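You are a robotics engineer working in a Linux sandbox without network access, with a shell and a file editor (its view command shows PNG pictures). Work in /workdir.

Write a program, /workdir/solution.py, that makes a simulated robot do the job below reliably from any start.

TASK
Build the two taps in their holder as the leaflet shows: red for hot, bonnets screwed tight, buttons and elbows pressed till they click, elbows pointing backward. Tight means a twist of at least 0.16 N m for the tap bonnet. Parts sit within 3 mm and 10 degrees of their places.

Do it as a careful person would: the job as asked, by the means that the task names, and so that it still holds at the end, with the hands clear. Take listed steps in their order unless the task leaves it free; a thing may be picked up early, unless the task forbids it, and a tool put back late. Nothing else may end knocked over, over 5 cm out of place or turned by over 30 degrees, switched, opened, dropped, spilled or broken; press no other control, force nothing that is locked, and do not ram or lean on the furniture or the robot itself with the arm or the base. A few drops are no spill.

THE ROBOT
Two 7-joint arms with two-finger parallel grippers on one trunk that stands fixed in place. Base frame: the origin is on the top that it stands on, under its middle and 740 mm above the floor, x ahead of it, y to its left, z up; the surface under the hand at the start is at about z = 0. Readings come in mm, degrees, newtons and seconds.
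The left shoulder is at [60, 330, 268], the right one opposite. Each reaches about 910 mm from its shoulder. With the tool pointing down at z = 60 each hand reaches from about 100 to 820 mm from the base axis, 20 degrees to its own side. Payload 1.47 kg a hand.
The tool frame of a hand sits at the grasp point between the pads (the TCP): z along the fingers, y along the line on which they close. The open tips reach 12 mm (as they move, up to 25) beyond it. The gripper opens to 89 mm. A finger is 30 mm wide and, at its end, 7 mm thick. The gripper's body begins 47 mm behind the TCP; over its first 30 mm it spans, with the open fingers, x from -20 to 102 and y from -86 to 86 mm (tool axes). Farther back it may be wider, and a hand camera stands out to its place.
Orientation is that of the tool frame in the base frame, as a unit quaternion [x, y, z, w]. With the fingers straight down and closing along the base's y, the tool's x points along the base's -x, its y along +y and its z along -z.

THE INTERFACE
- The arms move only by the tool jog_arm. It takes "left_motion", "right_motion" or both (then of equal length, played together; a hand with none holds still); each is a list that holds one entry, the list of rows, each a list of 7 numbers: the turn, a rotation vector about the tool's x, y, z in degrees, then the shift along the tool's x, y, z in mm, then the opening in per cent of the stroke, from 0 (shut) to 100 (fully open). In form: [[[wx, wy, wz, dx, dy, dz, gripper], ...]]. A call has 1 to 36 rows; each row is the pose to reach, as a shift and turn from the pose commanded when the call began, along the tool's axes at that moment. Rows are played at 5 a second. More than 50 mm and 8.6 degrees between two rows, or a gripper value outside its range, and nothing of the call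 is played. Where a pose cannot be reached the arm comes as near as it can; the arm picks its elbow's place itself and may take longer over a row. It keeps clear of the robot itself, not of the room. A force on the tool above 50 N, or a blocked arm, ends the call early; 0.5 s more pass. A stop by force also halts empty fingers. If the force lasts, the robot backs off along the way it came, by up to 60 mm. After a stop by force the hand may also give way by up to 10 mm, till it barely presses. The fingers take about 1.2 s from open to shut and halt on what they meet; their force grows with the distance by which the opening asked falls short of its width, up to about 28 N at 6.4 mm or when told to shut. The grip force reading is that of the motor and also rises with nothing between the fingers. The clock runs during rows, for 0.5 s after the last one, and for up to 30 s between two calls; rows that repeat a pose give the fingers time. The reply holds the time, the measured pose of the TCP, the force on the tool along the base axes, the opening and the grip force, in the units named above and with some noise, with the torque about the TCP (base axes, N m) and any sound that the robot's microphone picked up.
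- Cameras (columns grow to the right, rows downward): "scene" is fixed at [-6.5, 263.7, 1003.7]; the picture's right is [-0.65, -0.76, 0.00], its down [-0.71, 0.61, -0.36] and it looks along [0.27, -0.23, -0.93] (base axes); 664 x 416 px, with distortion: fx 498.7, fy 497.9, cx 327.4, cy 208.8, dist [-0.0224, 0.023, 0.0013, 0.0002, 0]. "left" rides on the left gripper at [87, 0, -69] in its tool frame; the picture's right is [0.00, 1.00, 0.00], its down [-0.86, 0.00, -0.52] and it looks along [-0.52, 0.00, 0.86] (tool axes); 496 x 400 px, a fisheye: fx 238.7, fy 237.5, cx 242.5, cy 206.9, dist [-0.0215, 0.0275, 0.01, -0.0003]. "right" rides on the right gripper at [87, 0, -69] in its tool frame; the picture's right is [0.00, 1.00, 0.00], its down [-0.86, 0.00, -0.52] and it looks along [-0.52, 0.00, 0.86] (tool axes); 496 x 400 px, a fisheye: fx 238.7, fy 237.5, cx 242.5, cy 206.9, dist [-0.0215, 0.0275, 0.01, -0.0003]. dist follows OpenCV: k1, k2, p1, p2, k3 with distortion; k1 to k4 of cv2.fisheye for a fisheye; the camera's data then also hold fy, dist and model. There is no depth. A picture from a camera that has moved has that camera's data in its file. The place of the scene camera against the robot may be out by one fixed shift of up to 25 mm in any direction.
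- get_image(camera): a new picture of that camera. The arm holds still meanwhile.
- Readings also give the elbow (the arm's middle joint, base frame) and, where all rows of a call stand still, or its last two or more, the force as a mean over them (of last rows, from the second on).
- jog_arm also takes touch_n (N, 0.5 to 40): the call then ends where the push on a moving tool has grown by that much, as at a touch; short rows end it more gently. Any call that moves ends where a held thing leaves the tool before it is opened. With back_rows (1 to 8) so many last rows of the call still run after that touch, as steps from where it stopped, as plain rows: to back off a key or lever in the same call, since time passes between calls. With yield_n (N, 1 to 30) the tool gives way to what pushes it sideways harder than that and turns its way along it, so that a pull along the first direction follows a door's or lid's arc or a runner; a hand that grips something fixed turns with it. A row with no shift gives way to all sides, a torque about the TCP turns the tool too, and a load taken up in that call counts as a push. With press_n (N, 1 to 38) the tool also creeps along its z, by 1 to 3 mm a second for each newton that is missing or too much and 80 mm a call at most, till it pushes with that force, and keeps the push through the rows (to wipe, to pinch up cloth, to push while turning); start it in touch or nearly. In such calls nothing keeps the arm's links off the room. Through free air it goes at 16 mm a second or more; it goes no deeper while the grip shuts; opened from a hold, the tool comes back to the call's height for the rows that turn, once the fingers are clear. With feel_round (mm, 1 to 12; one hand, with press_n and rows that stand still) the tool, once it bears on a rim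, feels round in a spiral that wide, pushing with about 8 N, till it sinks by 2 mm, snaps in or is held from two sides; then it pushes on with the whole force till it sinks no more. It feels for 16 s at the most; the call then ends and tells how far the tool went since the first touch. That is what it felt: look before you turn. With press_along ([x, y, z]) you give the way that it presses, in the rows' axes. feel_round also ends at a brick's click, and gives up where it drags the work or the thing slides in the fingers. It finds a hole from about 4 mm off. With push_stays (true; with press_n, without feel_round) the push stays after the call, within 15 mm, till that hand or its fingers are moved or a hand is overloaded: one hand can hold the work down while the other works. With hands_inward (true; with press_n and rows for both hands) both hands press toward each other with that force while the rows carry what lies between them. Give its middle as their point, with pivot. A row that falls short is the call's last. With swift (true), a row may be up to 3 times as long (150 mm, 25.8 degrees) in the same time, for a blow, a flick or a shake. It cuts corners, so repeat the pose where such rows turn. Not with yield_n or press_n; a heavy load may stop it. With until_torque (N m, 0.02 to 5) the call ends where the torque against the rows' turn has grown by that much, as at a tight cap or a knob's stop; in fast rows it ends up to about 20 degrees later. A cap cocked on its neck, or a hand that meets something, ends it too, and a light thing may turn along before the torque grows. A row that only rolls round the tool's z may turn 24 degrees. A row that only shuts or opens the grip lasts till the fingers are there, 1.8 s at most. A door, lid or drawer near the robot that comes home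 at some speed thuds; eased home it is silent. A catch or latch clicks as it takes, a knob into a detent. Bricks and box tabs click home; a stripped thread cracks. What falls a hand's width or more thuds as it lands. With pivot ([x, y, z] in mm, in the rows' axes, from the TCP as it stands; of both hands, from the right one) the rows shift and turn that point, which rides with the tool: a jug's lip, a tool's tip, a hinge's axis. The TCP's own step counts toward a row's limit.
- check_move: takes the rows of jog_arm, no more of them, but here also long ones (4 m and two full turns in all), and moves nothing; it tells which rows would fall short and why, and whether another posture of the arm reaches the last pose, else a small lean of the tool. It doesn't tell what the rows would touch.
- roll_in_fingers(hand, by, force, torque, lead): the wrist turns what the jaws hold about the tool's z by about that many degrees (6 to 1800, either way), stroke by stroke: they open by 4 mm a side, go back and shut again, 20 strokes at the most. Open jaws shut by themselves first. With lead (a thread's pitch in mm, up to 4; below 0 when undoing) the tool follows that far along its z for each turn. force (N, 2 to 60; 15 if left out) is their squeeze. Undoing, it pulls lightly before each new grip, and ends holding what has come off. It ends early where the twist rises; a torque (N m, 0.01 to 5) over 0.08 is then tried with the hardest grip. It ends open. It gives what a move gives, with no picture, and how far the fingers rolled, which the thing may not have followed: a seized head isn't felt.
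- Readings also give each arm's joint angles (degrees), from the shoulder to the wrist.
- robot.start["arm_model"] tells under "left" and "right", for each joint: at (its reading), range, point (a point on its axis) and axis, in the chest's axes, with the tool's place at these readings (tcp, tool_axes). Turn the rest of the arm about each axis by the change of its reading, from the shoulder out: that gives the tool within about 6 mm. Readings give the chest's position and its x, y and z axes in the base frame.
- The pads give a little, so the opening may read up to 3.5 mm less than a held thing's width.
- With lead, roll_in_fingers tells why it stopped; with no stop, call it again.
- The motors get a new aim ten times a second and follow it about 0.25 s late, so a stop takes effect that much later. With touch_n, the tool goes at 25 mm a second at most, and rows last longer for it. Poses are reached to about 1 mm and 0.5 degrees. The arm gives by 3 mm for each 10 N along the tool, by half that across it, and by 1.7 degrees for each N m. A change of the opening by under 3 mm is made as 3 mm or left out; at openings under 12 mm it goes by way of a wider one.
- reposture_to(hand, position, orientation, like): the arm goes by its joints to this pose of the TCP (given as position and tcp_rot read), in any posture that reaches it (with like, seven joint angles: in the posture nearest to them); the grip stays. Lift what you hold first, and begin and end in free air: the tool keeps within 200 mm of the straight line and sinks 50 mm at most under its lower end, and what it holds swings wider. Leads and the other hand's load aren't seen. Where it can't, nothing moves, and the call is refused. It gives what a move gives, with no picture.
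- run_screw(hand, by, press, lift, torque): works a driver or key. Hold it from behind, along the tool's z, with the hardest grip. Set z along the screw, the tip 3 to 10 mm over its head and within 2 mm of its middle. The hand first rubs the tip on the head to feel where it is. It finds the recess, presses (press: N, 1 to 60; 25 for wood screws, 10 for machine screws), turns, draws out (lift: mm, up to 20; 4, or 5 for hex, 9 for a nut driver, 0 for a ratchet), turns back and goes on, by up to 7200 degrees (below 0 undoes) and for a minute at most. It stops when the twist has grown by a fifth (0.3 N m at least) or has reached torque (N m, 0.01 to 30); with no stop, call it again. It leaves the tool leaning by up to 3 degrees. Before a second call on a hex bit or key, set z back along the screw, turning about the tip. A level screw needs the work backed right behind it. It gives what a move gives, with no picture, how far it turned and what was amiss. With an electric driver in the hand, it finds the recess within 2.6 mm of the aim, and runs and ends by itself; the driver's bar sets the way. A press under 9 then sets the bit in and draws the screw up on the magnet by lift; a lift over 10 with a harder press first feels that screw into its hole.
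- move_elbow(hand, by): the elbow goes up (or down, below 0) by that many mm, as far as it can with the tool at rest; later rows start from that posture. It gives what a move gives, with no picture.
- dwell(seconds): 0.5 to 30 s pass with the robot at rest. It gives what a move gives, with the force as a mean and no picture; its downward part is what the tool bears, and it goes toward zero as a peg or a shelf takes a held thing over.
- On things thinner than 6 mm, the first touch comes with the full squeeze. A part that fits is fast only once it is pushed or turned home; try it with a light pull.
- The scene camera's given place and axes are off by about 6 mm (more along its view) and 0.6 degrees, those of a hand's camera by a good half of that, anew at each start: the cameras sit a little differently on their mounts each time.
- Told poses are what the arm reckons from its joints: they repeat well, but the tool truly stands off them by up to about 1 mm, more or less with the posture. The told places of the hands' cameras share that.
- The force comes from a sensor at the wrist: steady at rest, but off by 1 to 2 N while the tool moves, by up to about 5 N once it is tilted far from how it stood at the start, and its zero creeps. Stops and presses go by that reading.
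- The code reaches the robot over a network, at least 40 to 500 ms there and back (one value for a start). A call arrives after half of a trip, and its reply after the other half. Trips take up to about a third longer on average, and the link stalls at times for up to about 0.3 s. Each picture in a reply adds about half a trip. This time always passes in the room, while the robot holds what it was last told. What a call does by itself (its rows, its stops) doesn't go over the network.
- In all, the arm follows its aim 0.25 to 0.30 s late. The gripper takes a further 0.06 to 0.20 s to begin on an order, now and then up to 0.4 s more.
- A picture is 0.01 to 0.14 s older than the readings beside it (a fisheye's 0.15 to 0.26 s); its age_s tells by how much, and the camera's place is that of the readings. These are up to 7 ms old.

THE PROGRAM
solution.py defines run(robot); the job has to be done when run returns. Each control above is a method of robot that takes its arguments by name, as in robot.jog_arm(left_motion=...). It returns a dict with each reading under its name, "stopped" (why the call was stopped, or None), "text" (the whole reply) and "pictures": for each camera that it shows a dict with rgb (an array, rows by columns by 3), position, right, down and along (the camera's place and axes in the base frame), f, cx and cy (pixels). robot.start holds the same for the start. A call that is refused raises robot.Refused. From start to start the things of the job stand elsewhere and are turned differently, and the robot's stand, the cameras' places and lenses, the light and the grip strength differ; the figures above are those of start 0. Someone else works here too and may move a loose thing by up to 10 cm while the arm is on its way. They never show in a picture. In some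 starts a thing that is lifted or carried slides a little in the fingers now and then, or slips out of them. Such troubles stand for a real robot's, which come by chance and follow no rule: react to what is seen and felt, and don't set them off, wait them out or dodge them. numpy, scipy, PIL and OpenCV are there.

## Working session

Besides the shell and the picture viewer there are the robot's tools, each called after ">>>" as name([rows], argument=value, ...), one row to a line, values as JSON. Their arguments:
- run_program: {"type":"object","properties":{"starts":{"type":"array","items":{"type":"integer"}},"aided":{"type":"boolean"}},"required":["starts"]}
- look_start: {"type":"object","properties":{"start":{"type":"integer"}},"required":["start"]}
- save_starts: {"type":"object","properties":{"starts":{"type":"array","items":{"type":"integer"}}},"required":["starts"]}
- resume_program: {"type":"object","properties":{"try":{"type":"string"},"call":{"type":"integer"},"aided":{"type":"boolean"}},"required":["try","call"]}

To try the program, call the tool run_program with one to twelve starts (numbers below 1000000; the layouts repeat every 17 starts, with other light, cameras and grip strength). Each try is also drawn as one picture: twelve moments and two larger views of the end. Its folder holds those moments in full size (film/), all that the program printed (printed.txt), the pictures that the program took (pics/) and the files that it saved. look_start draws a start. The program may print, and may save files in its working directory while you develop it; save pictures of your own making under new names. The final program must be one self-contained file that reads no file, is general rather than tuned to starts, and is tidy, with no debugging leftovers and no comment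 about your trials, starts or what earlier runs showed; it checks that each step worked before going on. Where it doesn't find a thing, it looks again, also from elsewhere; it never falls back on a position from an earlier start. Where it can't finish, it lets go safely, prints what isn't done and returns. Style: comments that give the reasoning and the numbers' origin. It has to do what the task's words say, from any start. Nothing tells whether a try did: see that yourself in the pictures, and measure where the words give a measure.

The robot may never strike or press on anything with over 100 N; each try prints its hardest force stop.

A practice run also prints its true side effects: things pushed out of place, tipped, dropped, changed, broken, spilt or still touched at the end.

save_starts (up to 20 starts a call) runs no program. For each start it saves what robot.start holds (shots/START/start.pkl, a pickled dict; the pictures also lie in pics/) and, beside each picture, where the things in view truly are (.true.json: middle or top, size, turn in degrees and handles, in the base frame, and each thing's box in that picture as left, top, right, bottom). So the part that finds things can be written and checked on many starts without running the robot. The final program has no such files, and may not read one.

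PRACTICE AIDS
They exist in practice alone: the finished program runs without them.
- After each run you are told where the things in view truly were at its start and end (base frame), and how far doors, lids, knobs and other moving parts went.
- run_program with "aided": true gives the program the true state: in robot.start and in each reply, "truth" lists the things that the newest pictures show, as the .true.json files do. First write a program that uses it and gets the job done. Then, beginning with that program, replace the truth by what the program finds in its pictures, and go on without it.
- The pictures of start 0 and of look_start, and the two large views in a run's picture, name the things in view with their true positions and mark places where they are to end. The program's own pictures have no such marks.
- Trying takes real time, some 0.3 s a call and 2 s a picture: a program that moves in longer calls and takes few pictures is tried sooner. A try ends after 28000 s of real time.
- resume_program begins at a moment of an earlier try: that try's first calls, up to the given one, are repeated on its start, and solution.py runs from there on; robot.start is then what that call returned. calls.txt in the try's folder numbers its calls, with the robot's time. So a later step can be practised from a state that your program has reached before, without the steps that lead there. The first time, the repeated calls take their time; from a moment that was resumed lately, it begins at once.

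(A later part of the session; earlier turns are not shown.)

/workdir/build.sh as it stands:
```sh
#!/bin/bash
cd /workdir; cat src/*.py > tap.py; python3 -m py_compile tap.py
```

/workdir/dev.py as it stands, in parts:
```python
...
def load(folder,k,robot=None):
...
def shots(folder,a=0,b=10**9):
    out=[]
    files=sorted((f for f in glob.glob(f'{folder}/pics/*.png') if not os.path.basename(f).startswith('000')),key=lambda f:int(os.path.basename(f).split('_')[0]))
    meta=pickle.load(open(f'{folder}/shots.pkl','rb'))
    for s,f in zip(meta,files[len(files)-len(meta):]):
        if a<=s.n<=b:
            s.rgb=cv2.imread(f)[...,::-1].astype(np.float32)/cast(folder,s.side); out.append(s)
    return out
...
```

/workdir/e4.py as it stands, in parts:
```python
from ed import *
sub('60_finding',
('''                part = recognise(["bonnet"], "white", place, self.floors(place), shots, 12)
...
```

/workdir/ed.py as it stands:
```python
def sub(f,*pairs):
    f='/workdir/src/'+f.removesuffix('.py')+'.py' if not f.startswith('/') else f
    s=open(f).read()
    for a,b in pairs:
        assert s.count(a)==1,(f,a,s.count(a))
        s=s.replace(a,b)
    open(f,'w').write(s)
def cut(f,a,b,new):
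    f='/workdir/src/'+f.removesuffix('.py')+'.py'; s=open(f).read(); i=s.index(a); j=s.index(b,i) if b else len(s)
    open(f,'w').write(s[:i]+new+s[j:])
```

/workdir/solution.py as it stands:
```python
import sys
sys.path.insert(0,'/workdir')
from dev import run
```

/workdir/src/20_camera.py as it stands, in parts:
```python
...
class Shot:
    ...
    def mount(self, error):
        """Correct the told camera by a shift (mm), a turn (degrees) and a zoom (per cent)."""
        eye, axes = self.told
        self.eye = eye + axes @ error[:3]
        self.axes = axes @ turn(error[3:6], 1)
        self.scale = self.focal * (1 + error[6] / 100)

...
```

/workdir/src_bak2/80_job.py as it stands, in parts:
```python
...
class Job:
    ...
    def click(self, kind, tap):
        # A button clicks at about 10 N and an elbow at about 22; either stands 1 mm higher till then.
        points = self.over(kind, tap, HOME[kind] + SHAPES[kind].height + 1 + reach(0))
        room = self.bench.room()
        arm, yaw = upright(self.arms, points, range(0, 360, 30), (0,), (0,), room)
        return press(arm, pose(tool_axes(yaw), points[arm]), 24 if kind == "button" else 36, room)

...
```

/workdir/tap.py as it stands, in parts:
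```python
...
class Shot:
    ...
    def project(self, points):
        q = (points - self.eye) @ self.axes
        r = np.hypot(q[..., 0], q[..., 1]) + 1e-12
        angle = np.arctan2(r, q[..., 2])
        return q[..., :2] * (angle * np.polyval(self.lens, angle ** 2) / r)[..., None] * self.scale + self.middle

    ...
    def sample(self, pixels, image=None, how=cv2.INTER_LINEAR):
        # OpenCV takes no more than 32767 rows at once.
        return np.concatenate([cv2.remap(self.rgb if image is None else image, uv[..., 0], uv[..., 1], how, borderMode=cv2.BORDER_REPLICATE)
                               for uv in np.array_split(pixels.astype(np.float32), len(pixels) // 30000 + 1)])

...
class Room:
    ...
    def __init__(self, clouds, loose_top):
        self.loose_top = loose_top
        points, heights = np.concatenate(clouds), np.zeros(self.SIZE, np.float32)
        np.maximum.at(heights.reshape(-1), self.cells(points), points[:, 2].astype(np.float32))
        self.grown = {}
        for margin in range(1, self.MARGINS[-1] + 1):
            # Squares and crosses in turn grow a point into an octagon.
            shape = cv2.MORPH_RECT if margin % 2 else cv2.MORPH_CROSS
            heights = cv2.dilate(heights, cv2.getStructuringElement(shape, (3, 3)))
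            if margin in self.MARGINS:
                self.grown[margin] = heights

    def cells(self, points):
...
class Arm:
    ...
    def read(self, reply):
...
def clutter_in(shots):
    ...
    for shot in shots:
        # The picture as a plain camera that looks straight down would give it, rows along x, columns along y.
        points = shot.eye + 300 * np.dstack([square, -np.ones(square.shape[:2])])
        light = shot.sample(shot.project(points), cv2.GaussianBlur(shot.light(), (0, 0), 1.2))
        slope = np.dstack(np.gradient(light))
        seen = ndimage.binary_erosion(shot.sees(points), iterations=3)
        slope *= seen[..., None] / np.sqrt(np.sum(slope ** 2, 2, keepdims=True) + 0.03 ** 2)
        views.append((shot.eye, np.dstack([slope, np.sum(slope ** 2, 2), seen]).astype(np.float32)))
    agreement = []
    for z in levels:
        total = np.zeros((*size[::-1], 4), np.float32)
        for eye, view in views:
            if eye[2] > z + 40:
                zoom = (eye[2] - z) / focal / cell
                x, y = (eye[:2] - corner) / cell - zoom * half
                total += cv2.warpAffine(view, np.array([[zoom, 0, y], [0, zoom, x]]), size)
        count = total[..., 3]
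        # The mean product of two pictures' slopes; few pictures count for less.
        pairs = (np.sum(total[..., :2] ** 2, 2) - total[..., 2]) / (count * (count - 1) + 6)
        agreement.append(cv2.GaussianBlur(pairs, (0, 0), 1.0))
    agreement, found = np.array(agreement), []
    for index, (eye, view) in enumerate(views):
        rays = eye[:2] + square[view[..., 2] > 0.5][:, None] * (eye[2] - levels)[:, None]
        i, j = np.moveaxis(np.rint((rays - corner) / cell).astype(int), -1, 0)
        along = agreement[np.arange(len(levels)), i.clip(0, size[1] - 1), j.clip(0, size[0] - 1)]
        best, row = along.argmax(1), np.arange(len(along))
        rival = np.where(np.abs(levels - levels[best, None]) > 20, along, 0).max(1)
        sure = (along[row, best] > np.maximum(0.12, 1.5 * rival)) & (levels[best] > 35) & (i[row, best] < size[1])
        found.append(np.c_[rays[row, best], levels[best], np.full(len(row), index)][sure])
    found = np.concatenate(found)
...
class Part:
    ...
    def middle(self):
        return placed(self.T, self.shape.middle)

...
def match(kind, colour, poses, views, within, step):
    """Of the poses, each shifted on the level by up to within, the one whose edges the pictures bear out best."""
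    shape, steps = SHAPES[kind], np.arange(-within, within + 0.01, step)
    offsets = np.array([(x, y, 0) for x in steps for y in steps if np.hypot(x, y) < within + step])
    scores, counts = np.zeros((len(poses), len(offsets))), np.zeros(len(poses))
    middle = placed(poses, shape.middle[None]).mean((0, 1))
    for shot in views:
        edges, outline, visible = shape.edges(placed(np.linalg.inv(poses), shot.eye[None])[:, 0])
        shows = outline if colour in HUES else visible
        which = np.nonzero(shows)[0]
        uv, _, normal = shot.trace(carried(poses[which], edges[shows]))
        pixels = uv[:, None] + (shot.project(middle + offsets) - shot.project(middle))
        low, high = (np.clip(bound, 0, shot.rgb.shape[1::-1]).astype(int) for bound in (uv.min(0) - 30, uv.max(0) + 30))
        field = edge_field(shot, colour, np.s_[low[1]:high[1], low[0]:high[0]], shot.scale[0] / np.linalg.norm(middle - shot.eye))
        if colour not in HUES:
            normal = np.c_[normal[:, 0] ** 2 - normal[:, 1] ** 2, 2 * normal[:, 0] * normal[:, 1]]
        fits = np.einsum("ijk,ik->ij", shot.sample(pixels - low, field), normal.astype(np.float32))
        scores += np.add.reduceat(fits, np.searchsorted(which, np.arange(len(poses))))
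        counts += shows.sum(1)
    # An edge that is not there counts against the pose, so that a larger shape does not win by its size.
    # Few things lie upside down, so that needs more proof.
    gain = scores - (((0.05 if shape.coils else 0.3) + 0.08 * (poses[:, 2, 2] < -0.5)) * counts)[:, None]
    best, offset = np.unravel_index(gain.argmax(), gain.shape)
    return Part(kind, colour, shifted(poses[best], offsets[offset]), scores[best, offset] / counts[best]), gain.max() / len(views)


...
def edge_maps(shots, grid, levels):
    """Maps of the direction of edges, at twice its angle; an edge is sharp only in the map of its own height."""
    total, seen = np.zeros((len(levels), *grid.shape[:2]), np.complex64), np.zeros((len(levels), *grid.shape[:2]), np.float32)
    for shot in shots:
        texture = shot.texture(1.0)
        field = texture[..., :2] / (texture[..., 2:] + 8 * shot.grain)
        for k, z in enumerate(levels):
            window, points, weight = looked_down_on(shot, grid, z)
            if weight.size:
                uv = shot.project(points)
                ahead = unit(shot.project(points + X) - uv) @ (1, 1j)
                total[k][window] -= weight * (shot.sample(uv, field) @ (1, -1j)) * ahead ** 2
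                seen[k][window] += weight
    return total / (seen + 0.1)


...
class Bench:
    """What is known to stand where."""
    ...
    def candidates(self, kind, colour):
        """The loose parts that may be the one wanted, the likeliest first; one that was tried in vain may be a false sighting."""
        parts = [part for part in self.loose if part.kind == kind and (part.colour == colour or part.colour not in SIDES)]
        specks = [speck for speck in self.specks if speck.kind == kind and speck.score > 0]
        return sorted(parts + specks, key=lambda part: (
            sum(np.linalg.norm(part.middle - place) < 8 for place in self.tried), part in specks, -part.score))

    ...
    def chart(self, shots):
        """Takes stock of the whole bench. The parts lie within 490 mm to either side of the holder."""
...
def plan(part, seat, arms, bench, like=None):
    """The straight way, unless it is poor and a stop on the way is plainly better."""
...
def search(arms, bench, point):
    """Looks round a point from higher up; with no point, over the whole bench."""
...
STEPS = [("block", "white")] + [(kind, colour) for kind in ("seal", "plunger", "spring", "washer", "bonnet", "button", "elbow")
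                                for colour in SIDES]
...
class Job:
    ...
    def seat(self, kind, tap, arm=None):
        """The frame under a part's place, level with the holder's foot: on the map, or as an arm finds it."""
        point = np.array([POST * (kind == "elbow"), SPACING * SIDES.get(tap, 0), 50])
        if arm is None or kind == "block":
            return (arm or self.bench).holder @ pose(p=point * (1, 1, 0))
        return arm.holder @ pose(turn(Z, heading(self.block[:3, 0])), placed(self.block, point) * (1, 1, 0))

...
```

```bash
cd /workdir; cp solution_039.py solution.py; df -h . /tmp | cat; free -m; du -sh runs shots v; for d in runs/05[1-9]*; do echo $d $(ls $d | wc -l) $(wc -l < $d/calls.txt 2>/dev/null) $(tail -1 $d/log.txt 2>/dev/null | cut -c1-80); done 2>&1; ps aux --sort=-rss | head -5 | cut -c1-150
```

```text
Filesystem      Size  Used Avail Use% Mounted on
/dev/vda        252G   11G   71G  14% /
/dev/vda        252G   11G   71G  14% /
               total        used        free      shared  buff/cache   available
Mem:            3984         396        3537          13         313        3588
Swap:              0           0           0
8.6G	runs
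332M	shots
354M	v
bash: line 333: runs/056_start409/calls.txt: No such file or directory
runs/056_start409 4 141 cal left 9 [-0.7 0.6 -5.7 0.2 -0.2 -0.2 -0. ] [298.5 30.7 0.1]
bash: line 333: runs/056_start416/calls.txt: No such file or directory
runs/056_start416 4 141 cal left 9 [-1.5 -0.5 -0.4 -0.4 0. -0.1 -0.5] [297.1 30.2 0.1]
runs/056_start5012 24 1246 1249 END t1952 cpu172
bash: line 333: runs/056_start5030/calls.txt: No such file or directory
runs/056_start5030 4 153 cal left 9 [-2.6 1.5 -2. 0.1 -0. 0.1 -0.1] [ 298.5 -270. -0.6]
bash: line 333: runs/056_start5054/calls.txt: No such file or directory
runs/056_start5054 4 141 cal left 9 [-1.4 1.2 0.8 -0.1 0.2 -0.2 0.3] [298.5 29.4 -0. ]
bash: line 333: runs/056_start5058/calls.txt: No such file or directory
runs/056_start5058 4 131 cal left 9 [ 3.9 1.8 -1.6 0.2 -0.1 0.2 0.4] [298.5 130.8 0.1]
runs/056_start5066 24 1368 1371 END t2681 cpu350
runs/056_start5080 24 1174 1177 END t2076 cpu179
bash: line 333: runs/056_start5090/calls.txt: No such file or directory
runs/056_start5090 4 141 cal left 9 [-0.5 1.4 -5.3 0.1 0.5 0.1 -0.4] [297.8 30.4 0.9]
runs/056_start5092 24 1233 1239 END t2171 cpu213
bash: line 333: runs/056_start5097/calls.txt: No such file or directory
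runs/056_start5097 4 154 cal left 9 [ 0.8 2.3 4.8 -0.4 0.4 -0.3 0.3] [297.5 -69.1 0. ]
bash: line 333: runs/056_start5098/calls.txt: No such file or directory
runs/056_start5098 4 154 cal left 9 [-0.2 3.7 -1.2 -0.1 0.2 0.4 -0.1] [ 297.4 -269.7 -0.1]
USER       PID %CPU %MEM    VSZ   RSS TTY      STAT START   TIME COMMAND
root         1  0.6  0.3  67248 14904 ?        S<Ll Dec24   6:54 /process_api --firecracker-init --addr 0.0.0.0:2024 --max-ws-buffer-size 32768 --bloc
agent    24770  0.0  0.1   7112  4228 ?        R    08:23   0:00 ps aux --sort=-rss
agent    24772  0.0  0.0   7696  3380 ?        S    08:23   0:00 cut -c1-150
```

```bash
cd /workdir; cp -r src src_bak11; cp tap.py tap_before.py; cat > /tmp/e.py <<'EOF'
from ed import *
sub('25_hand',('self.grown[margin] = heights\n','self.grown[margin] = heights.astype(np.float16)\n'))
sub('55_clutter',('''    agreement = []
    for z in levels:
''','''    agreement, found = np.zeros((len(levels), *size[::-1]), np.float16), []
    for level, z in zip(agreement, levels):
'''),('''        agreement.append(cv2.GaussianBlur(pairs, (0, 0), 1.0))
    agreement, found = np.array(agreement), []
''','''        level[:] = cv2.GaussianBlur(pairs, (0, 0), 1.0)
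'''))
sub('60_finding',('''        pixels = uv[:, None] + (shot.project(middle + offsets) - shot.project(middle))
''',''),('''        fits = np.einsum("ijk,ik->ij", shot.sample(pixels - low, field), normal.astype(np.float32))
        scores += np.add.reduceat(fits, np.searchsorted(which, np.arange(len(poses))))
''','''        # The shifts are taken a hundred at a time, to spare memory.
        shifts = shot.project(middle + offsets) - shot.project(middle) - low
        for some in (np.s_[first:first + 100] for first in range(0, len(shifts), 100)):
            fits = np.einsum("ijk,ik->ij", shot.sample(np.float32(uv)[:, None] + np.float32(shifts[some]), field), np.float32(normal))
            scores[:, some] += np.add.reduceat(fits, np.searchsorted(which, np.arange(len(poses))))
'''),('''    return total / (seen + 0.1)
''','''    total /= seen + 0.1
    return total
'''))
EOF
PYTHONPATH=. python /tmp/e.py; ./build.sh; python mem.py; grep -n "grown" src/*.py | cut -c1-160
```

```text
import (97, 97)
33 shots (228, 228)
{'clutter_in': 116, 'plan_views': 50, 'board_in': 38, 'recognise': 63, 'edge_maps': 109, 'block_in': 113, 'spring_at': 45} (262, 318) 51 15
room 64 37 [59040, 5504, 55055, 22814, 31746, 31603, 11316] 116464
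plan block 213 (281, 430)
plan elbow 152 (281, 430)
plan bonnet 152 (281, 430)
src/25_hand.py:65:    """How high things stand on the bench, by the square millimetre, and the same grown sideways.
src/25_hand.py:77:        self.grown = {}
src/25_hand.py:83:                self.grown[margin] = heights.astype(np.float16)
src/25_hand.py:91:        return (points[..., 2] - self.grown[margin].take(self.cells(points))).min(-1)
src/25_hand.py:96:        return np.stack([(points[..., 2] - heights.take(cells)).min(-1) for heights in self.grown.values()], -1)
src/30_arm.py:215:        # The map is grown by 25 mm, which stands in for the outer half of each ball.
src/60_finding.py:314:        free = ndimage.distance_transform_edt(room.grown[1] == 0)
```

```bash
cd /workdir; cat > cmp.py <<'EOF'
import sys,importlib
sys.modules['tap']=importlib.import_module(sys.argv[1])
from dev import *
for run in('5012','5066'):
    f='runs/056_start'+run; n,job=load(f,0); old=job.bench; S=shots(f,0,n)
    for s in S: A=job.arms[s.side=='right']; s.mount(A.mount)
    S=[s for s in S if abs(s.tool[2,3]-210)<3 and s.tool[2,2]<-.999]
    b=Bench(job.arms); b.holder=old.holder; t=time.time(); b.chart(S); print(run,'chart',round(time.time()-t),[len(c) for c in b.clutter],round(sum(p.middle.sum() for p in b.loose),1),round(float(sum(p.score for p in b.loose)),3))
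    t=time.time(); out=[]
    for kind,c in STEPS[::2]:
        P=plan(b.candidates(kind,c)[0],job.seat(kind,c),job.arms,b); out.append(round(float(P.worth),2))
    print(out,round(time.time()-t))
EOF
python cmp.py tap_before > /tmp/a.txt & python cmp.py tap > /tmp/b.txt; wait; cat /tmp/a.txt /tmp/b.txt; grep -h -A1 "inspect.*washer" runs/056_*/log.txt | grep picked | cut -c1-100; grep -h "ELBOW" runs/056_*/log.txt runs/049_*/log.txt | awk '{gsub(/[\[\],]/," "); print $7, $3, $4, $8,$9,$10,$11,$12,$13,$14}' | sort -n | head -8
```

```text
5012 chart 52 [59040, 5504, 55055, 22814, 31746, 31603, 11416] 3799.1 10.827
[7.58, 8.24, 8.33, 8.26, 9.51, 8.7, 8.35, 6.1] 5
5066 chart 57 [59040, 8688, 105105, 25920, 42653, 42653, 19128] 5064.6 10.564
[7.08, 7.12, 8.68, 8.1, 9.21, 8.63, 7.93, 6.26] 3
5012 chart 50 [59040, 5504, 55055, 22814, 31746, 31603, 11316] 3799.1 10.827
[7.58, 8.24, 8.33, 8.26, 9.51, 8.7, 8.35, 6.1] 6
5066 chart 56 [59040, 8688, 105105, 25920, 42653, 42653, 19128] 5064.6 10.564
[7.08, 7.12, 8.68, 8.1, 9.21, 8.63, 7.93, 6.26] 4
 580  picked left lean 0 w 5.8 width 17.7 grip at [ 0.1  0.  20.2]
 628  picked left lean 0 w 5.9 width 17.7 grip at [-0.1  0.  20.8]
 672  picked right lean 0 w 5.8 width 17.6 grip at [ 0.3  0.  20.8]
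 717  picked right lean 0 w 5.9 width 17.6 grip at [ 0.2  0.  20.6]
 555  picked left lean 0 w 5.8 width 17.6 grip at [-0.3  0.  20.9]
 602  picked left lean 0 w 5.8 width 17.6 grip at [ 0.3  0.  20.4]
 552  picked left lean 0 w 5.8 width 17.7 grip at [ 1.8  0.  21. ]
 600  picked left lean 0 w 5.9 width 17.7 grip at [-0.1  0.  21. ]
233.8 reposture_to left -60. -103. -50. 173. -51. 108. -95.
258.2 jog_arm left 70. 82. -1. 31. -55. 58. 94.
259.8 jog_arm left 70. 82. -1. 32. -55. 58. 95.
286.1 reposture_to right 158. -93. -49. 175. -52. 116. -7.
289.0 reposture_to left -60. -93. -46. 162. -49. 110. -80.
292.0 jog_arm left 70. 75. -1. 38. -55. 58. 94.
299.1 reposture_to right 157. -91. -48. 175. -51. 114. -7.
301.0 reposture_to left -16. -93. -24. 176. -24. 97. 149.
```

```bash
cd /workdir; cat build.sh; head -32 tap.py; python -m pyflakes tap.py 2>&1 | head; python - <<'EOF'
import ast,re,collections
s=open('/workdir/tap.py').read(); t=ast.parse(s)
names=collections.Counter(re.findall(r'[A-Za-z_]\w*',s))
defs=[n.name for n in ast.walk(t) if isinstance(n,(ast.FunctionDef,ast.ClassDef))]+[x.id for n in t.body if isinstance(n,ast.Assign) for tg in n.targets for x in ast.walk(tg) if isinstance(x,ast.Name)]
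print([d for d in defs if names[d]<2]); print(max(map(len,s.splitlines())), [l for l in s.splitlines() if re.search(r'\b(trial|debug|runs/|truth|open\(|TODO)',l)])
EOF
```

```text
#!/bin/bash
cd /workdir; cat src/*.py > tap.py; python3 -m py_compile tap.py
import contextlib
import itertools
import re

import cv2
import numpy as np
from scipy import ndimage, optimize, sparse, spatial
from scipy.spatial.transform import Rotation

X, Y, Z = np.eye(3)


class Trouble(Exception):
    """A step did not work out; the caller looks again and may try anew."""


class NoWay(Trouble):
    """An arm cannot get to a pose."""


# A fit to pictures that show too little ends in an error of numpy's or OpenCV's; that too is worth another look.
FAULTS = (Trouble, ValueError, IndexError, cv2.error)


# ---------------------------------------------------------------- geometry

def unit(v):
    return v / np.maximum(np.linalg.norm(v, axis=-1, keepdims=True), 1e-12)


def turn(axis, degrees):
    return Rotation.from_rotvec(np.asarray(axis, float) * degrees, degrees=True).as_matrix()
python3.13: No module named pyflakes
[]
151 []
```

```bash
cd /workdir; grep -c "sparse" tap.py; cat > /tmp/e.py <<'EOF'
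from ed import *
sub('10_base',('import contextlib\n','''"""Builds the two taps in their holder, in the leaflet's order.

The hand cameras find the holder by its labels, are calibrated on it and map the bench. Each part is then
looked at closely, gripped, lowered on to its seat by feel and looked at again. Bonnets are screwed down
to a twist, and buttons and elbows are pressed till they are heard to click. A part that has been moved
or has slipped is searched for anew. Lengths are in mm, angles in degrees and forces in newtons.
"""

import contextlib
'''),('optimize, sparse, spatial','optimize, spatial'))
EOF
PYTHONPATH=. python /tmp/e.py; ./build.sh; grep -c sparse tap.py; cp tap.py solution.py; cp -r src src_bak12; python -c "import solution"
```

```text
1
0
```

>>> run_program(starts=[416,5097,5090,5054,5058,5098,5030,420,421,423])

```text
start 416: the program ran to its end; ended at 1876 s after 1182 calls; force stops 0; side effects: none; picture: runs/057_start416/film.png
truly, at the start (base frame, mm): tap block middle [342.0, -110.0, 28.0], turned -165.0 degrees; valve seal middle [430.0, 26.0, 6.0], turned -160.0 degrees; red plunger middle [405.0, 428.0, 23.0], turned -152.0 degrees; spring middle [317.0, 207.0, 13.0], turned 58.0 degrees; brass washer middle [366.0, 278.0, 16.0], turned -92.0 degrees; valve seal middle [437.0, 291.0, 12.0], turned -66.0 degrees; blue plunger middle [197.0, 160.0, 23.0], turned 70.0 degrees; spring middle [337.0, 340.0, 13.0], turned -135.0 degrees; brass washer middle [365.0, 218.0, 16.0], turned -92.0 degrees; tap bonnet middle [249.0, -256.0, 12.0], turned 121.0 degrees; red push button middle [467.0, 95.0, 7.0], turned -20.0 degrees; red hose elbow middle [506.0, -258.0, 8.0], turned 70.0 degrees; tap bonnet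 middle [428.0, -238.0, 12.0], turned -103.0 degrees; blue push button middle [295.0, 388.0, 7.0], turned -90.0 degrees; blue hose elbow middle [338.0, -267.0, 8.0], turned -79.0 degrees; tap leaflet middle [613.0, 27.0, 133.0], turned -87.0 degrees
truly, at the end (base frame, mm): tap block middle [320.0, 30.0, 38.0], turned -90.0 degrees; red plunger middle [298.0, 72.0, 73.0], turned 158.0 degrees; tap bonnet middle [298.0, -12.0, 68.0], turned 136.0 degrees; red push button middle [298.0, 72.0, 95.0], turned -36.0 degrees; red hose elbow middle [356.0, 72.0, 64.0], turned -91.0 degrees; tap bonnet middle [298.0, 72.0, 68.0], turned -58.0 degrees; blue push button middle [297.0, -11.0, 95.0], turned -106.0 degrees; blue hose elbow middle [356.0, -11.0, 64.0], turned -87.0 degrees; filter housing middle [268.0, 492.0, 58.0], turned -90.0 degrees; filter housing middle [363.0, 492.0, 58.0], turned -90.0 degrees; white cartridge middle [258.0, 582.0, 35.0], turned -90.0 degrees; green cartridge middle [333.0, 582.0, 35.0], turned -90.0 degrees; filter housing middle [458.0, 492.0, 58.0], turned -90.0 degrees; black cartridge middle [408.0, 582.0, 35.0], turned -90.0 degrees; flow knob middle [433.0, 647.0, 8.0], turned -90.0 degrees; check valve middle [433.0, 700.0, 9.0], turned -90.0 degrees
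Both taps are built.

start 5097: the program ran to its end; ended at 1854 s after 1176 calls; force stops 0; side effects: none; picture: runs/057_start5097/film.png
truly, at the start (base frame, mm): tap block middle [194.0, -370.0, 28.0], turned 90.0 degrees; valve seal middle [235.0, -72.0, 6.0], turned -75.0 degrees; red plunger middle [468.0, -110.0, 23.0], turned 138.0 degrees; spring middle [336.0, 256.0, 13.0], turned 108.0 degrees; brass washer middle [375.0, 185.0, 16.0], turned -90.0 degrees; valve seal middle [215.0, -163.0, 6.0], turned 100.0 degrees; blue plunger middle [273.0, 320.0, 23.0], turned -42.0 degrees; spring middle [299.0, -228.0, 7.0], turned 58.0 degrees; brass washer middle [375.0, 125.0, 16.0], turned -90.0 degrees; tap bonnet middle [173.0, -249.0, 12.0], turned 28.0 degrees; red push button middle [337.0, 75.0, 7.0], turned 111.0 degrees; red hose elbow middle [378.0, -463.0, 8.0], turned 160.0 degrees; tap bonnet middle [154.0, -51.0, 12.0], turned 131.0 degrees; blue push button middle [162.0, 107.0, 7.0], turned -42.0 degrees; blue hose elbow middle [389.0, -133.0, 8.0], turned 175.0 degrees; parts board middle [348.0, 185.0, 7.0], turned -90.0 degrees
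truly, at the end (base frame, mm): tap block middle [320.0, -70.0, 38.0], turned -90.0 degrees; blue plunger middle [298.0, -112.0, 73.0], turned -70.0 degrees; tap bonnet middle [297.0, -112.0, 68.0], turned 11.0 degrees; red push button middle [298.0, -28.0, 95.0], turned 97.0 degrees; red hose elbow middle [356.0, -28.0, 64.0], turned -89.0 degrees; tap bonnet middle [298.0, -28.0, 68.0], turned 118.0 degrees; blue push button middle [298.0, -112.0, 95.0], turned -73.0 degrees; blue hose elbow middle [355.0, -112.0, 64.0], turned -89.0 degrees; white cartridge middle [258.0, 482.0, 35.0], turned -90.0 degrees; filter housing middle [268.0, 392.0, 58.0], turned -90.0 degrees; green cartridge middle [333.0, 482.0, 35.0], turned -90.0 degrees; filter housing middle [363.0, 392.0, 58.0], turned -90.0 degrees; black cartridge middle [408.0, 482.0, 35.0], turned -90.0 degrees; filter housing middle [458.0, 392.0, 58.0], turned -90.0 degrees; filter base middle [308.0, 710.0, 29.0], turned -90.0 degrees; flow knob middle [433.0, 547.0, 8.0], turned -90.0 degrees
Both taps are built.

start 5090: the program ran to its end; ended at 1778 s after 1219 calls; force stops 0; side effects: none; picture: runs/057_start5090/film.png
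truly, at the start (base frame, mm): tap block middle [386.0, -120.0, 28.0], turned -104.0 degrees; valve seal middle [438.0, 118.0, 6.0], turned -48.0 degrees; red plunger middle [506.0, 374.0, 23.0], turned 96.0 degrees; spring middle [193.0, 235.0, 7.0], turned -64.0 degrees; brass washer middle [375.0, 285.0, 16.0], turned -90.0 degrees; valve seal middle [284.0, -109.0, 6.0], turned -34.0 degrees; blue plunger middle [345.0, 415.0, 23.0], turned -144.0 degrees; spring middle [220.0, 102.0, 7.0], turned -17.0 degrees; brass washer middle [375.0, 225.0, 16.0], turned -90.0 degrees; tap bonnet middle [577.0, -318.0, 12.0], turned 111.0 degrees; red push button middle [179.0, 174.0, 7.0], turned 165.0 degrees; red hose elbow middle [289.0, -210.0, 8.0], turned -2.0 degrees; tap bonnet middle [312.0, -403.0, 12.0], turned 176.0 degrees; blue push button middle [249.0, 358.0, 13.0], turned -166.0 degrees; blue hose elbow middle [462.0, -352.0, 8.0], turned 86.0 degrees; tap leaflet middle [601.0, -30.0, 133.0], turned -96.0 degrees
truly, at the end (base frame, mm): tap block middle [320.0, 31.0, 38.0], turned -90.0 degrees; tap bonnet middle [298.0, -11.0, 68.0], turned 156.0 degrees; red push button middle [298.0, 73.0, 95.0], turned 136.0 degrees; red hose elbow middle [356.0, 72.0, 64.0], turned -92.0 degrees; tap bonnet middle [298.0, 73.0, 68.0], turned -109.0 degrees; blue push button middle [298.0, -11.0, 95.0], turned 164.0 degrees; blue hose elbow middle [356.0, -11.0, 64.0], turned -87.0 degrees; filter housing middle [268.0, 492.0, 58.0], turned -90.0 degrees; filter housing middle [363.0, 492.0, 58.0], turned -90.0 degrees; filter housing middle [458.0, 492.0, 58.0], turned -90.0 degrees; black cartridge middle [408.0, 582.0, 35.0], turned -90.0 degrees; parts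 board middle [348.0, 285.0, 7.0], turned -90.0 degrees
Both taps are built.

start 5054: the program ran to its end; ended at 1990 s after 1365 calls; force stops 0; side effects: none; picture: runs/057_start5054/film.png
truly, at the start (base frame, mm): tap block middle [402.0, -325.0, 28.0], turned 75.0 degrees; valve seal middle [426.0, 136.0, 6.0], turned -66.0 degrees; red plunger middle [212.0, 79.0, 23.0], turned 58.0 degrees; spring middle [441.0, 219.0, 13.0], turned -130.0 degrees; brass washer middle [375.0, 285.0, 16.0], turned -90.0 degrees; valve seal middle [215.0, 2.0, 6.0], turned 161.0 degrees; blue plunger middle [486.0, 406.0, 23.0], turned 3.0 degrees; spring middle [403.0, 422.0, 7.0], turned -3.0 degrees; brass washer middle [375.0, 225.0, 16.0], turned -90.0 degrees; tap bonnet middle [150.0, 37.0, 12.0], turned -44.0 degrees; red push button middle [288.0, 173.0, 7.0], turned -68.0 degrees; red hose elbow middle [119.0, -163.0, 8.0], turned 84.0 degrees; tap bonnet middle [289.0, -191.0, 12.0], turned 138.0 degrees; blue push button middle [164.0, 277.0, 7.0], turned 107.0 degrees; blue hose elbow middle [404.0, -30.0, 8.0], turned 149.0 degrees; box of gloves middle [633.0, 315.0, 28.0], turned -89.0 degrees
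truly, at the end (base frame, mm): tap block middle [320.0, 30.0, 38.0], turned -90.0 degrees; red plunger middle [298.0, 72.0, 73.0], turned 71.0 degrees; tap bonnet middle [297.0, -12.0, 68.0], turned -70.0 degrees; red push button middle [298.0, 72.0, 95.0], turned -86.0 degrees; red hose elbow middle [355.0, 72.0, 64.0], turned -89.0 degrees; tap bonnet middle [297.0, 72.0, 68.0], turned 154.0 degrees; blue push button middle [298.0, -12.0, 95.0], turned 76.0 degrees; blue hose elbow middle [355.0, -11.0, 64.0], turned -86.0 degrees; filter housing middle [268.0, 492.0, 58.0], turned -90.0 degrees; filter housing middle [363.0, 492.0, 58.0], turned -90.0 degrees; white cartridge middle [258.0, 582.0, 35.0], turned -90.0 degrees; green cartridge middle [333.0, 582.0, 35.0], turned -90.0 degrees; filter housing middle [458.0, 492.0, 58.0], turned -90.0 degrees; black cartridge middle [408.0, 582.0, 35.0], turned -90.0 degrees; flow knob middle [433.0, 647.0, 8.0], turned -90.0 degrees; check valve middle [433.0, 700.0, 9.0], turned -90.0 degrees
The red tap's bonnet: it is no longer where it was seen.
The blue tap's elbow: the fingers shut to 21.1 mm, which is not the elbow.
Both taps are built.

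start 5058: the program ran to its end; ended at 1850 s after 1195 calls; force stops 0; side effects: none; picture: runs/057_start5058/film.png
truly, at the start (base frame, mm): tap block middle [193.0, -71.0, 28.0], turned -7.0 degrees; valve seal middle [421.0, 101.0, 6.0], turned 75.0 degrees; red plunger middle [210.0, 273.0, 23.0], turned 88.0 degrees; spring middle [73.0, 189.0, 7.0], turned 158.0 degrees; brass washer middle [375.0, 385.0, 16.0], turned -90.0 degrees; valve seal middle [399.0, 471.0, 12.0], turned -118.0 degrees; blue plunger middle [239.0, 192.0, 23.0], turned 96.0 degrees; spring middle [435.0, 145.0, 7.0], turned -98.0 degrees; brass washer middle [375.0, 325.0, 16.0], turned -90.0 degrees; tap bonnet middle [362.0, -99.0, 12.0], turned -15.0 degrees; red push button middle [442.0, 220.0, 7.0], turned -177.0 degrees; red hose elbow middle [385.0, -10.0, 8.0], turned -75.0 degrees; tap bonnet middle [213.0, -203.0, 12.0], turned 74.0 degrees; blue push button middle [487.0, 467.0, 7.0], turned 124.0 degrees; blue hose elbow middle [225.0, 87.0, 8.0], turned 31.0 degrees; tap leaflet middle [595.0, 98.0, 133.0], turned -88.0 degrees
truly, at the end (base frame, mm): tap block middle [320.0, 131.0, 38.0], turned -90.0 degrees; tap bonnet middle [298.0, 173.0, 68.0], turned 13.0 degrees; red push button middle [298.0, 173.0, 95.0], turned -163.0 degrees; red hose elbow middle [356.0, 173.0, 64.0], turned -91.0 degrees; tap bonnet middle [298.0, 89.0, 68.0], turned 108.0 degrees; blue push button middle [298.0, 88.0, 95.0], turned 63.0 degrees; blue hose elbow middle [356.0, 89.0, 64.0], turned -87.0 degrees; filter housing middle [268.0, 592.0, 58.0], turned -90.0 degrees; filter housing middle [363.0, 592.0, 58.0], turned -90.0 degrees; filter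 housing middle [458.0, 592.0, 58.0], turned -90.0 degrees; white cartridge middle [258.0, 682.0, 35.0], turned -90.0 degrees; green cartridge middle [333.0, 682.0, 35.0], turned -90.0 degrees; black cartridge middle [408.0, 682.0, 35.0], turned -90.0 degrees; parts board middle [348.0, 385.0, 7.0], turned -90.0 degrees; flow knob middle [433.0, 747.0, 8.0], turned -90.0 degrees; check valve middle [433.0, 800.0, 9.0], turned -90.0 degrees
Both taps are built.

start 5098: the program ran to its end; ended at 1638 s after 1015 calls; force stops 0; side effects: none; picture: runs/057_start5098/film.png
truly, at the start (base frame, mm): tap block middle [144.0, -625.0, 28.0], turned -62.0 degrees; valve seal middle [165.0, -31.0, 6.0], turned 137.0 degrees; red plunger middle [347.0, 132.0, 23.0], turned -46.0 degrees; spring middle [561.0, 75.0, 7.0], turned -45.0 degrees; brass washer middle [375.0, -15.0, 16.0], turned -90.0 degrees; valve seal middle [79.0, -17.0, 6.0], turned 179.0 degrees; blue plunger middle [424.0, -246.0, 23.0], turned -86.0 degrees; spring middle [489.0, 120.0, 7.0], turned -66.0 degrees; brass washer middle [375.0, -75.0, 16.0], turned -90.0 degrees; tap bonnet middle [461.0, -580.0, 12.0], turned -13.0 degrees; red push button middle [544.0, 32.0, 7.0], turned 155.0 degrees; red hose elbow middle [177.0, -425.0, 8.0], turned -176.0 degrees; tap bonnet middle [454.0, -424.0, 12.0], turned 70.0 degrees; blue push button middle [166.0, 20.0, 7.0], turned 99.0 degrees; blue hose elbow middle [409.0, -311.0, 8.0], turned -130.0 degrees; parts board middle [348.0, -15.0, 7.0], turned -90.0 degrees
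truly, at the end (base frame, mm): tap block middle [321.0, -270.0, 38.0], turned -90.0 degrees; valve seal middle [297.0, -228.0, 44.0], turned 154.0 degrees; red plunger middle [347.0, 132.0, 23.0], turned -46.0 degrees; spring middle [561.0, 75.0, 7.0], turned -45.0 degrees; brass washer middle [375.0, -15.0, 16.0], turned -90.0 degrees; valve seal middle [20.0, 39.0, 6.0], turned -146.0 degrees; blue plunger middle [424.0, -246.0, 23.0], turned -86.0 degrees; spring middle [489.0, 120.0, 7.0], turned -66.0 degrees; brass washer middle [375.0, -75.0, 16.0], turned -90.0 degrees; tap bonnet middle [461.0, -580.0, 12.0], turned -13.0 degrees; red push button middle [544.0, 32.0, 7.0], turned 155.0 degrees; red hose elbow middle [177.0, -425.0, 8.0], turned -176.0 degrees; tap bonnet middle [454.0, -424.0, 12.0], turned 70.0 degrees; blue push button middle [166.0, 20.0, 7.0], turned 99.0 degrees; blue hose elbow middle [409.0, -311.0, 8.0], turned -130.0 degrees; filter base middle [308.0, 510.0, 29.0], turned -90.0 degrees
The blue tap's seal: it is no longer where it was seen.
The blue tap's seal: it was not found.
The blue tap's seal: it was not found.
The blue tap's seal: it was not found.
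The blue tap's seal: it was not found.
The blue tap's seal: it was not found.
Stopped: the blue tap's seal could not be fitted. Not done: seal (blue), plunger (red), plunger (blue), spring (red), spring (blue), washer (red), washer (blue), bonnet (red), bonnet (blue), button (red), button (blue), elbow (red), elbow (blue)

start 5030: the program ran to its end; ended at 1932 s after 1257 calls; force stops 0; side effects: none; picture: runs/057_start5030/film.png
truly, at the start (base frame, mm): tap block middle [144.0, -625.0, 28.0], turned -62.0 degrees; valve seal middle [165.0, -31.0, 6.0], turned 137.0 degrees; red plunger middle [347.0, 132.0, 23.0], turned -46.0 degrees; spring middle [561.0, 75.0, 7.0], turned -45.0 degrees; brass washer middle [375.0, -15.0, 16.0], turned -90.0 degrees; valve seal middle [79.0, -17.0, 6.0], turned 179.0 degrees; blue plunger middle [424.0, -246.0, 23.0], turned -86.0 degrees; spring middle [489.0, 120.0, 7.0], turned -66.0 degrees; brass washer middle [375.0, -75.0, 16.0], turned -90.0 degrees; tap bonnet middle [461.0, -580.0, 12.0], turned -13.0 degrees; red push button middle [544.0, 32.0, 7.0], turned 155.0 degrees; red hose elbow middle [177.0, -425.0, 8.0], turned -176.0 degrees; tap bonnet middle [454.0, -424.0, 12.0], turned 70.0 degrees; blue push button middle [166.0, 20.0, 7.0], turned 99.0 degrees; blue hose elbow middle [409.0, -311.0, 8.0], turned -130.0 degrees; filter housing middle [458.0, 192.0, 58.0], turned -90.0 degrees
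truly, at the end (base frame, mm): tap block middle [320.0, -270.0, 38.0], turned -90.0 degrees; tap bonnet middle [297.0, -312.0, 68.0], turned 22.0 degrees; red push button middle [298.0, -228.0, 95.0], turned 95.0 degrees; red hose elbow middle [356.0, -228.0, 64.0], turned -89.0 degrees; tap bonnet middle [298.0, -228.0, 68.0], turned 111.0 degrees; blue push button middle [298.0, -312.0, 95.0], turned 97.0 degrees; blue hose elbow middle [355.0, -312.0, 64.0], turned -88.0 degrees; filter base middle [308.0, 510.0, 29.0], turned -90.0 degrees; top disc middle [433.0, 509.0, 8.0], turned -90.0 degrees; white cartridge middle [258.0, 282.0, 35.0], turned -90.0 degrees; green cartridge middle [333.0, 282.0, 35.0], turned -90.0 degrees; black cartridge middle [408.0, 282.0, 35.0], turned -90.0 degrees; filter leaflet middle [632.0, 510.0, 133.0], turned -90.0 degrees; filter housing middle [268.0, 192.0, 58.0], turned -90.0 degrees; filter housing middle [363.0, 192.0, 58.0], turned -90.0 degrees
Both taps are built.

start 420: the program ran to its end; ended at 2136 s after 1329 calls; force stops 0; side effects: none; picture: runs/057_start420/film.png
truly, at the start (base frame, mm): tap block middle [324.0, -265.0, 28.0], turned -71.0 degrees; valve seal middle [362.0, 226.0, 12.0], turned -66.0 degrees; red plunger middle [164.0, 186.0, 23.0], turned -175.0 degrees; spring middle [372.0, 377.0, 7.0], turned -176.0 degrees; brass washer middle [325.0, 235.0, 16.0], turned -90.0 degrees; valve seal middle [183.0, 368.0, 6.0], turned 149.0 degrees; blue plunger middle [238.0, 363.0, 23.0], turned -78.0 degrees; spring middle [374.0, -125.0, 7.0], turned 74.0 degrees; brass washer middle [325.0, 175.0, 16.0], turned -90.0 degrees; tap bonnet middle [361.0, 41.0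, 12.0], turned 127.0 degrees; red push button middle [126.0, 25.0, 7.0], turned -54.0 degrees; red hose elbow middle [330.0, -50.0, 11.0], turned 42.0 degrees; tap bonnet middle [454.0, -405.0, 12.0], turned -129.0 degrees; blue push button middle [34.0, 134.0, 7.0], turned 129.0 degrees; blue hose elbow middle [411.0, -84.0, 8.0], turned -159.0 degrees; tap leaflet middle [566.0, -62.0, 133.0], turned -85.0 degrees
truly, at the end (base frame, mm): tap block middle [270.0, -20.0, 38.0], turned -90.0 degrees; tap bonnet middle [248.0, 22.0, 68.0], turned 114.0 degrees; red push button middle [248.0, 21.0, 95.0], turned -54.0 degrees; red hose elbow middle [306.0, 21.0, 64.0], turned -92.0 degrees; tap bonnet middle [248.0, -62.0, 68.0], turned -65.0 degrees; blue push button middle [248.0, -63.0, 95.0], turned 158.0 degrees; blue hose elbow middle [306.0, -62.0, 64.0], turned -87.0 degrees; filter housing middle [313.0, 442.0, 58.0], turned -90.0 degrees; filter housing middle [218.0, 442.0, 58.0], turned -90.0 degrees; green cartridge middle [283.0, 532.0, 35.0], turned -90.0 degrees; white cartridge middle [208.0, 532.0, 35.0], turned -90.0 degrees; black cartridge middle [358.0, 532.0, 35.0], turned -90.0 degrees; filter housing middle [408.0, 442.0, 58.0], turned -90.0 degrees; flow knob middle [383.0, 597.0, 8.0], turned -90.0 degrees; check valve middle [383.0, 650.0, 9.0], turned -90.0 degrees; filter base middle [258.0, 760.0, 29.0], turned -90.0 degrees
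The blue tap's seal: no way was found to take it to its place.
Both taps are built.

start 421: the program ran to its end; ended at 1782 s after 1162 calls; force stops 0; side effects: none; picture: runs/057_start421/film.png
truly, at the start (base frame, mm): tap block middle [118.0, -195.0, 28.0], turned 20.0 degrees; valve seal middle [172.0, -27.0, 6.0], turned 17.0 degrees; red plunger middle [94.0, 225.0, 23.0], turned -4.0 degrees; spring middle [303.0, 134.0, 13.0], turned -153.0 degrees; brass washer middle [375.0, 185.0, 16.0], turned -90.0 degrees; valve seal middle [497.0, 159.0, 6.0], turned 80.0 degrees; blue plunger middle [423.0, -59.0, 23.0], turned 129.0 degrees; spring middle [149.0, 25.0, 7.0], turned -122.0 degrees; brass washer middle [375.0, 125.0, 16.0], turned -90.0 degrees; tap bonnet middle [413.0, -181.0, 12.0], turned 78.0 degrees; red push button middle [199.0, 205.0, 7.0], turned 101.0 degrees; red hose elbow middle [531.0, -435.0, 8.0], turned 93.0 degrees; tap bonnet middle [217.0, -434.0, 12.0], turned 43.0 degrees; blue push button middle [365.0, 63.0, 7.0], turned 119.0 degrees; blue hose elbow middle [447.0, -301.0, 8.0], turned 179.0 degrees; tap leaflet middle [621.0, -80.0, 133.0], turned -89.0 degrees
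truly, at the end (base frame, mm): tap block middle [320.0, -70.0, 38.0], turned -91.0 degrees; tap bonnet middle [298.0, -28.0, 68.0], turned 105.0 degrees; red push button middle [298.0, -29.0, 95.0], turned 115.0 degrees; red hose elbow middle [356.0, -29.0, 64.0], turned -95.0 degrees; tap bonnet middle [297.0, -112.0, 68.0], turned 122.0 degrees; blue push button middle [298.0, -113.0, 95.0], turned 104.0 degrees; blue hose elbow middle [355.0, -113.0, 64.0], turned -91.0 degrees; white cartridge middle [258.0, 482.0, 35.0], turned -90.0 degrees; filter housing middle [268.0, 392.0, 58.0], turned -90.0 degrees; green cartridge middle [333.0, 482.0, 35.0], turned -90.0 degrees; filter housing middle [363.0, 392.0, 58.0], turned -90.0 degrees; black cartridge middle [408.0, 482.0, 35.0], turned -90.0 degrees; filter housing middle [458.0, 392.0, 58.0], turned -90.0 degrees; filter base middle [308.0, 710.0, 29.0], turned -90.0 degrees; flow knob middle [433.0, 547.0, 8.0], turned -90.0 degrees; check valve middle [433.0, 600.0, 9.0], turned -90.0 degrees
Both taps are built.

start 423: the program ran to its end; ended at 2103 s after 1247 calls; force stops 0; side effects: none; picture: runs/057_start423/film.png
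truly, at the start (base frame, mm): tap block middle [144.0, -625.0, 28.0], turned -62.0 degrees; valve seal middle [165.0, -31.0, 6.0], turned 137.0 degrees; red plunger middle [346.0, 132.0, 23.0], turned -46.0 degrees; spring middle [561.0, 75.0, 7.0], turned -45.0 degrees; brass washer middle [375.0, -15.0, 16.0], turned -90.0 degrees; valve seal middle [79.0, -17.0, 6.0], turned 179.0 degrees; blue plunger middle [424.0, -246.0, 23.0], turned -86.0 degrees; spring middle [489.0, 120.0, 7.0], turned -66.0 degrees; brass washer middle [375.0, -75.0, 16.0], turned -90.0 degrees; tap bonnet middle [462.0, -580.0, 12.0], turned -13.0 degrees; red push button middle [544.0, 32.0, 7.0], turned 155.0 degrees; red hose elbow middle [177.0, -425.0, 8.0], turned -176.0 degrees; tap bonnet middle [454.0, -424.0, 12.0], turned 70.0 degrees; blue push button middle [166.0, 20.0, 7.0], turned 99.0 degrees; blue hose elbow middle [410.0, -311.0, 8.0], turned -130.0 degrees; parts board middle [348.0, -15.0, 7.0], turned -90.0 degrees
truly, at the end (base frame, mm): tap block middle [320.0, -270.0, 38.0], turned -90.0 degrees; tap bonnet middle [298.0, -228.0, 68.0], turned 42.0 degrees; red push button middle [298.0, -229.0, 95.0], turned 154.0 degrees; red hose elbow middle [356.0, -228.0, 64.0], turned -90.0 degrees; tap bonnet middle [298.0, -312.0, 68.0], turned 87.0 degrees; blue push button middle [298.0, -313.0, 95.0], turned 100.0 degrees; blue hose elbow middle [356.0, -312.0, 64.0], turned -89.0 degrees; filter base middle [308.0, 510.0, 29.0], turned -90.0 degrees; filter leaflet middle [632.0, 510.0, 133.0], turned -90.0 degrees; filter housing middle [363.0, 192.0, 58.0], turned -90.0 degrees
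The blue tap's seal: it is no longer where it was seen.
Both taps are built.
```

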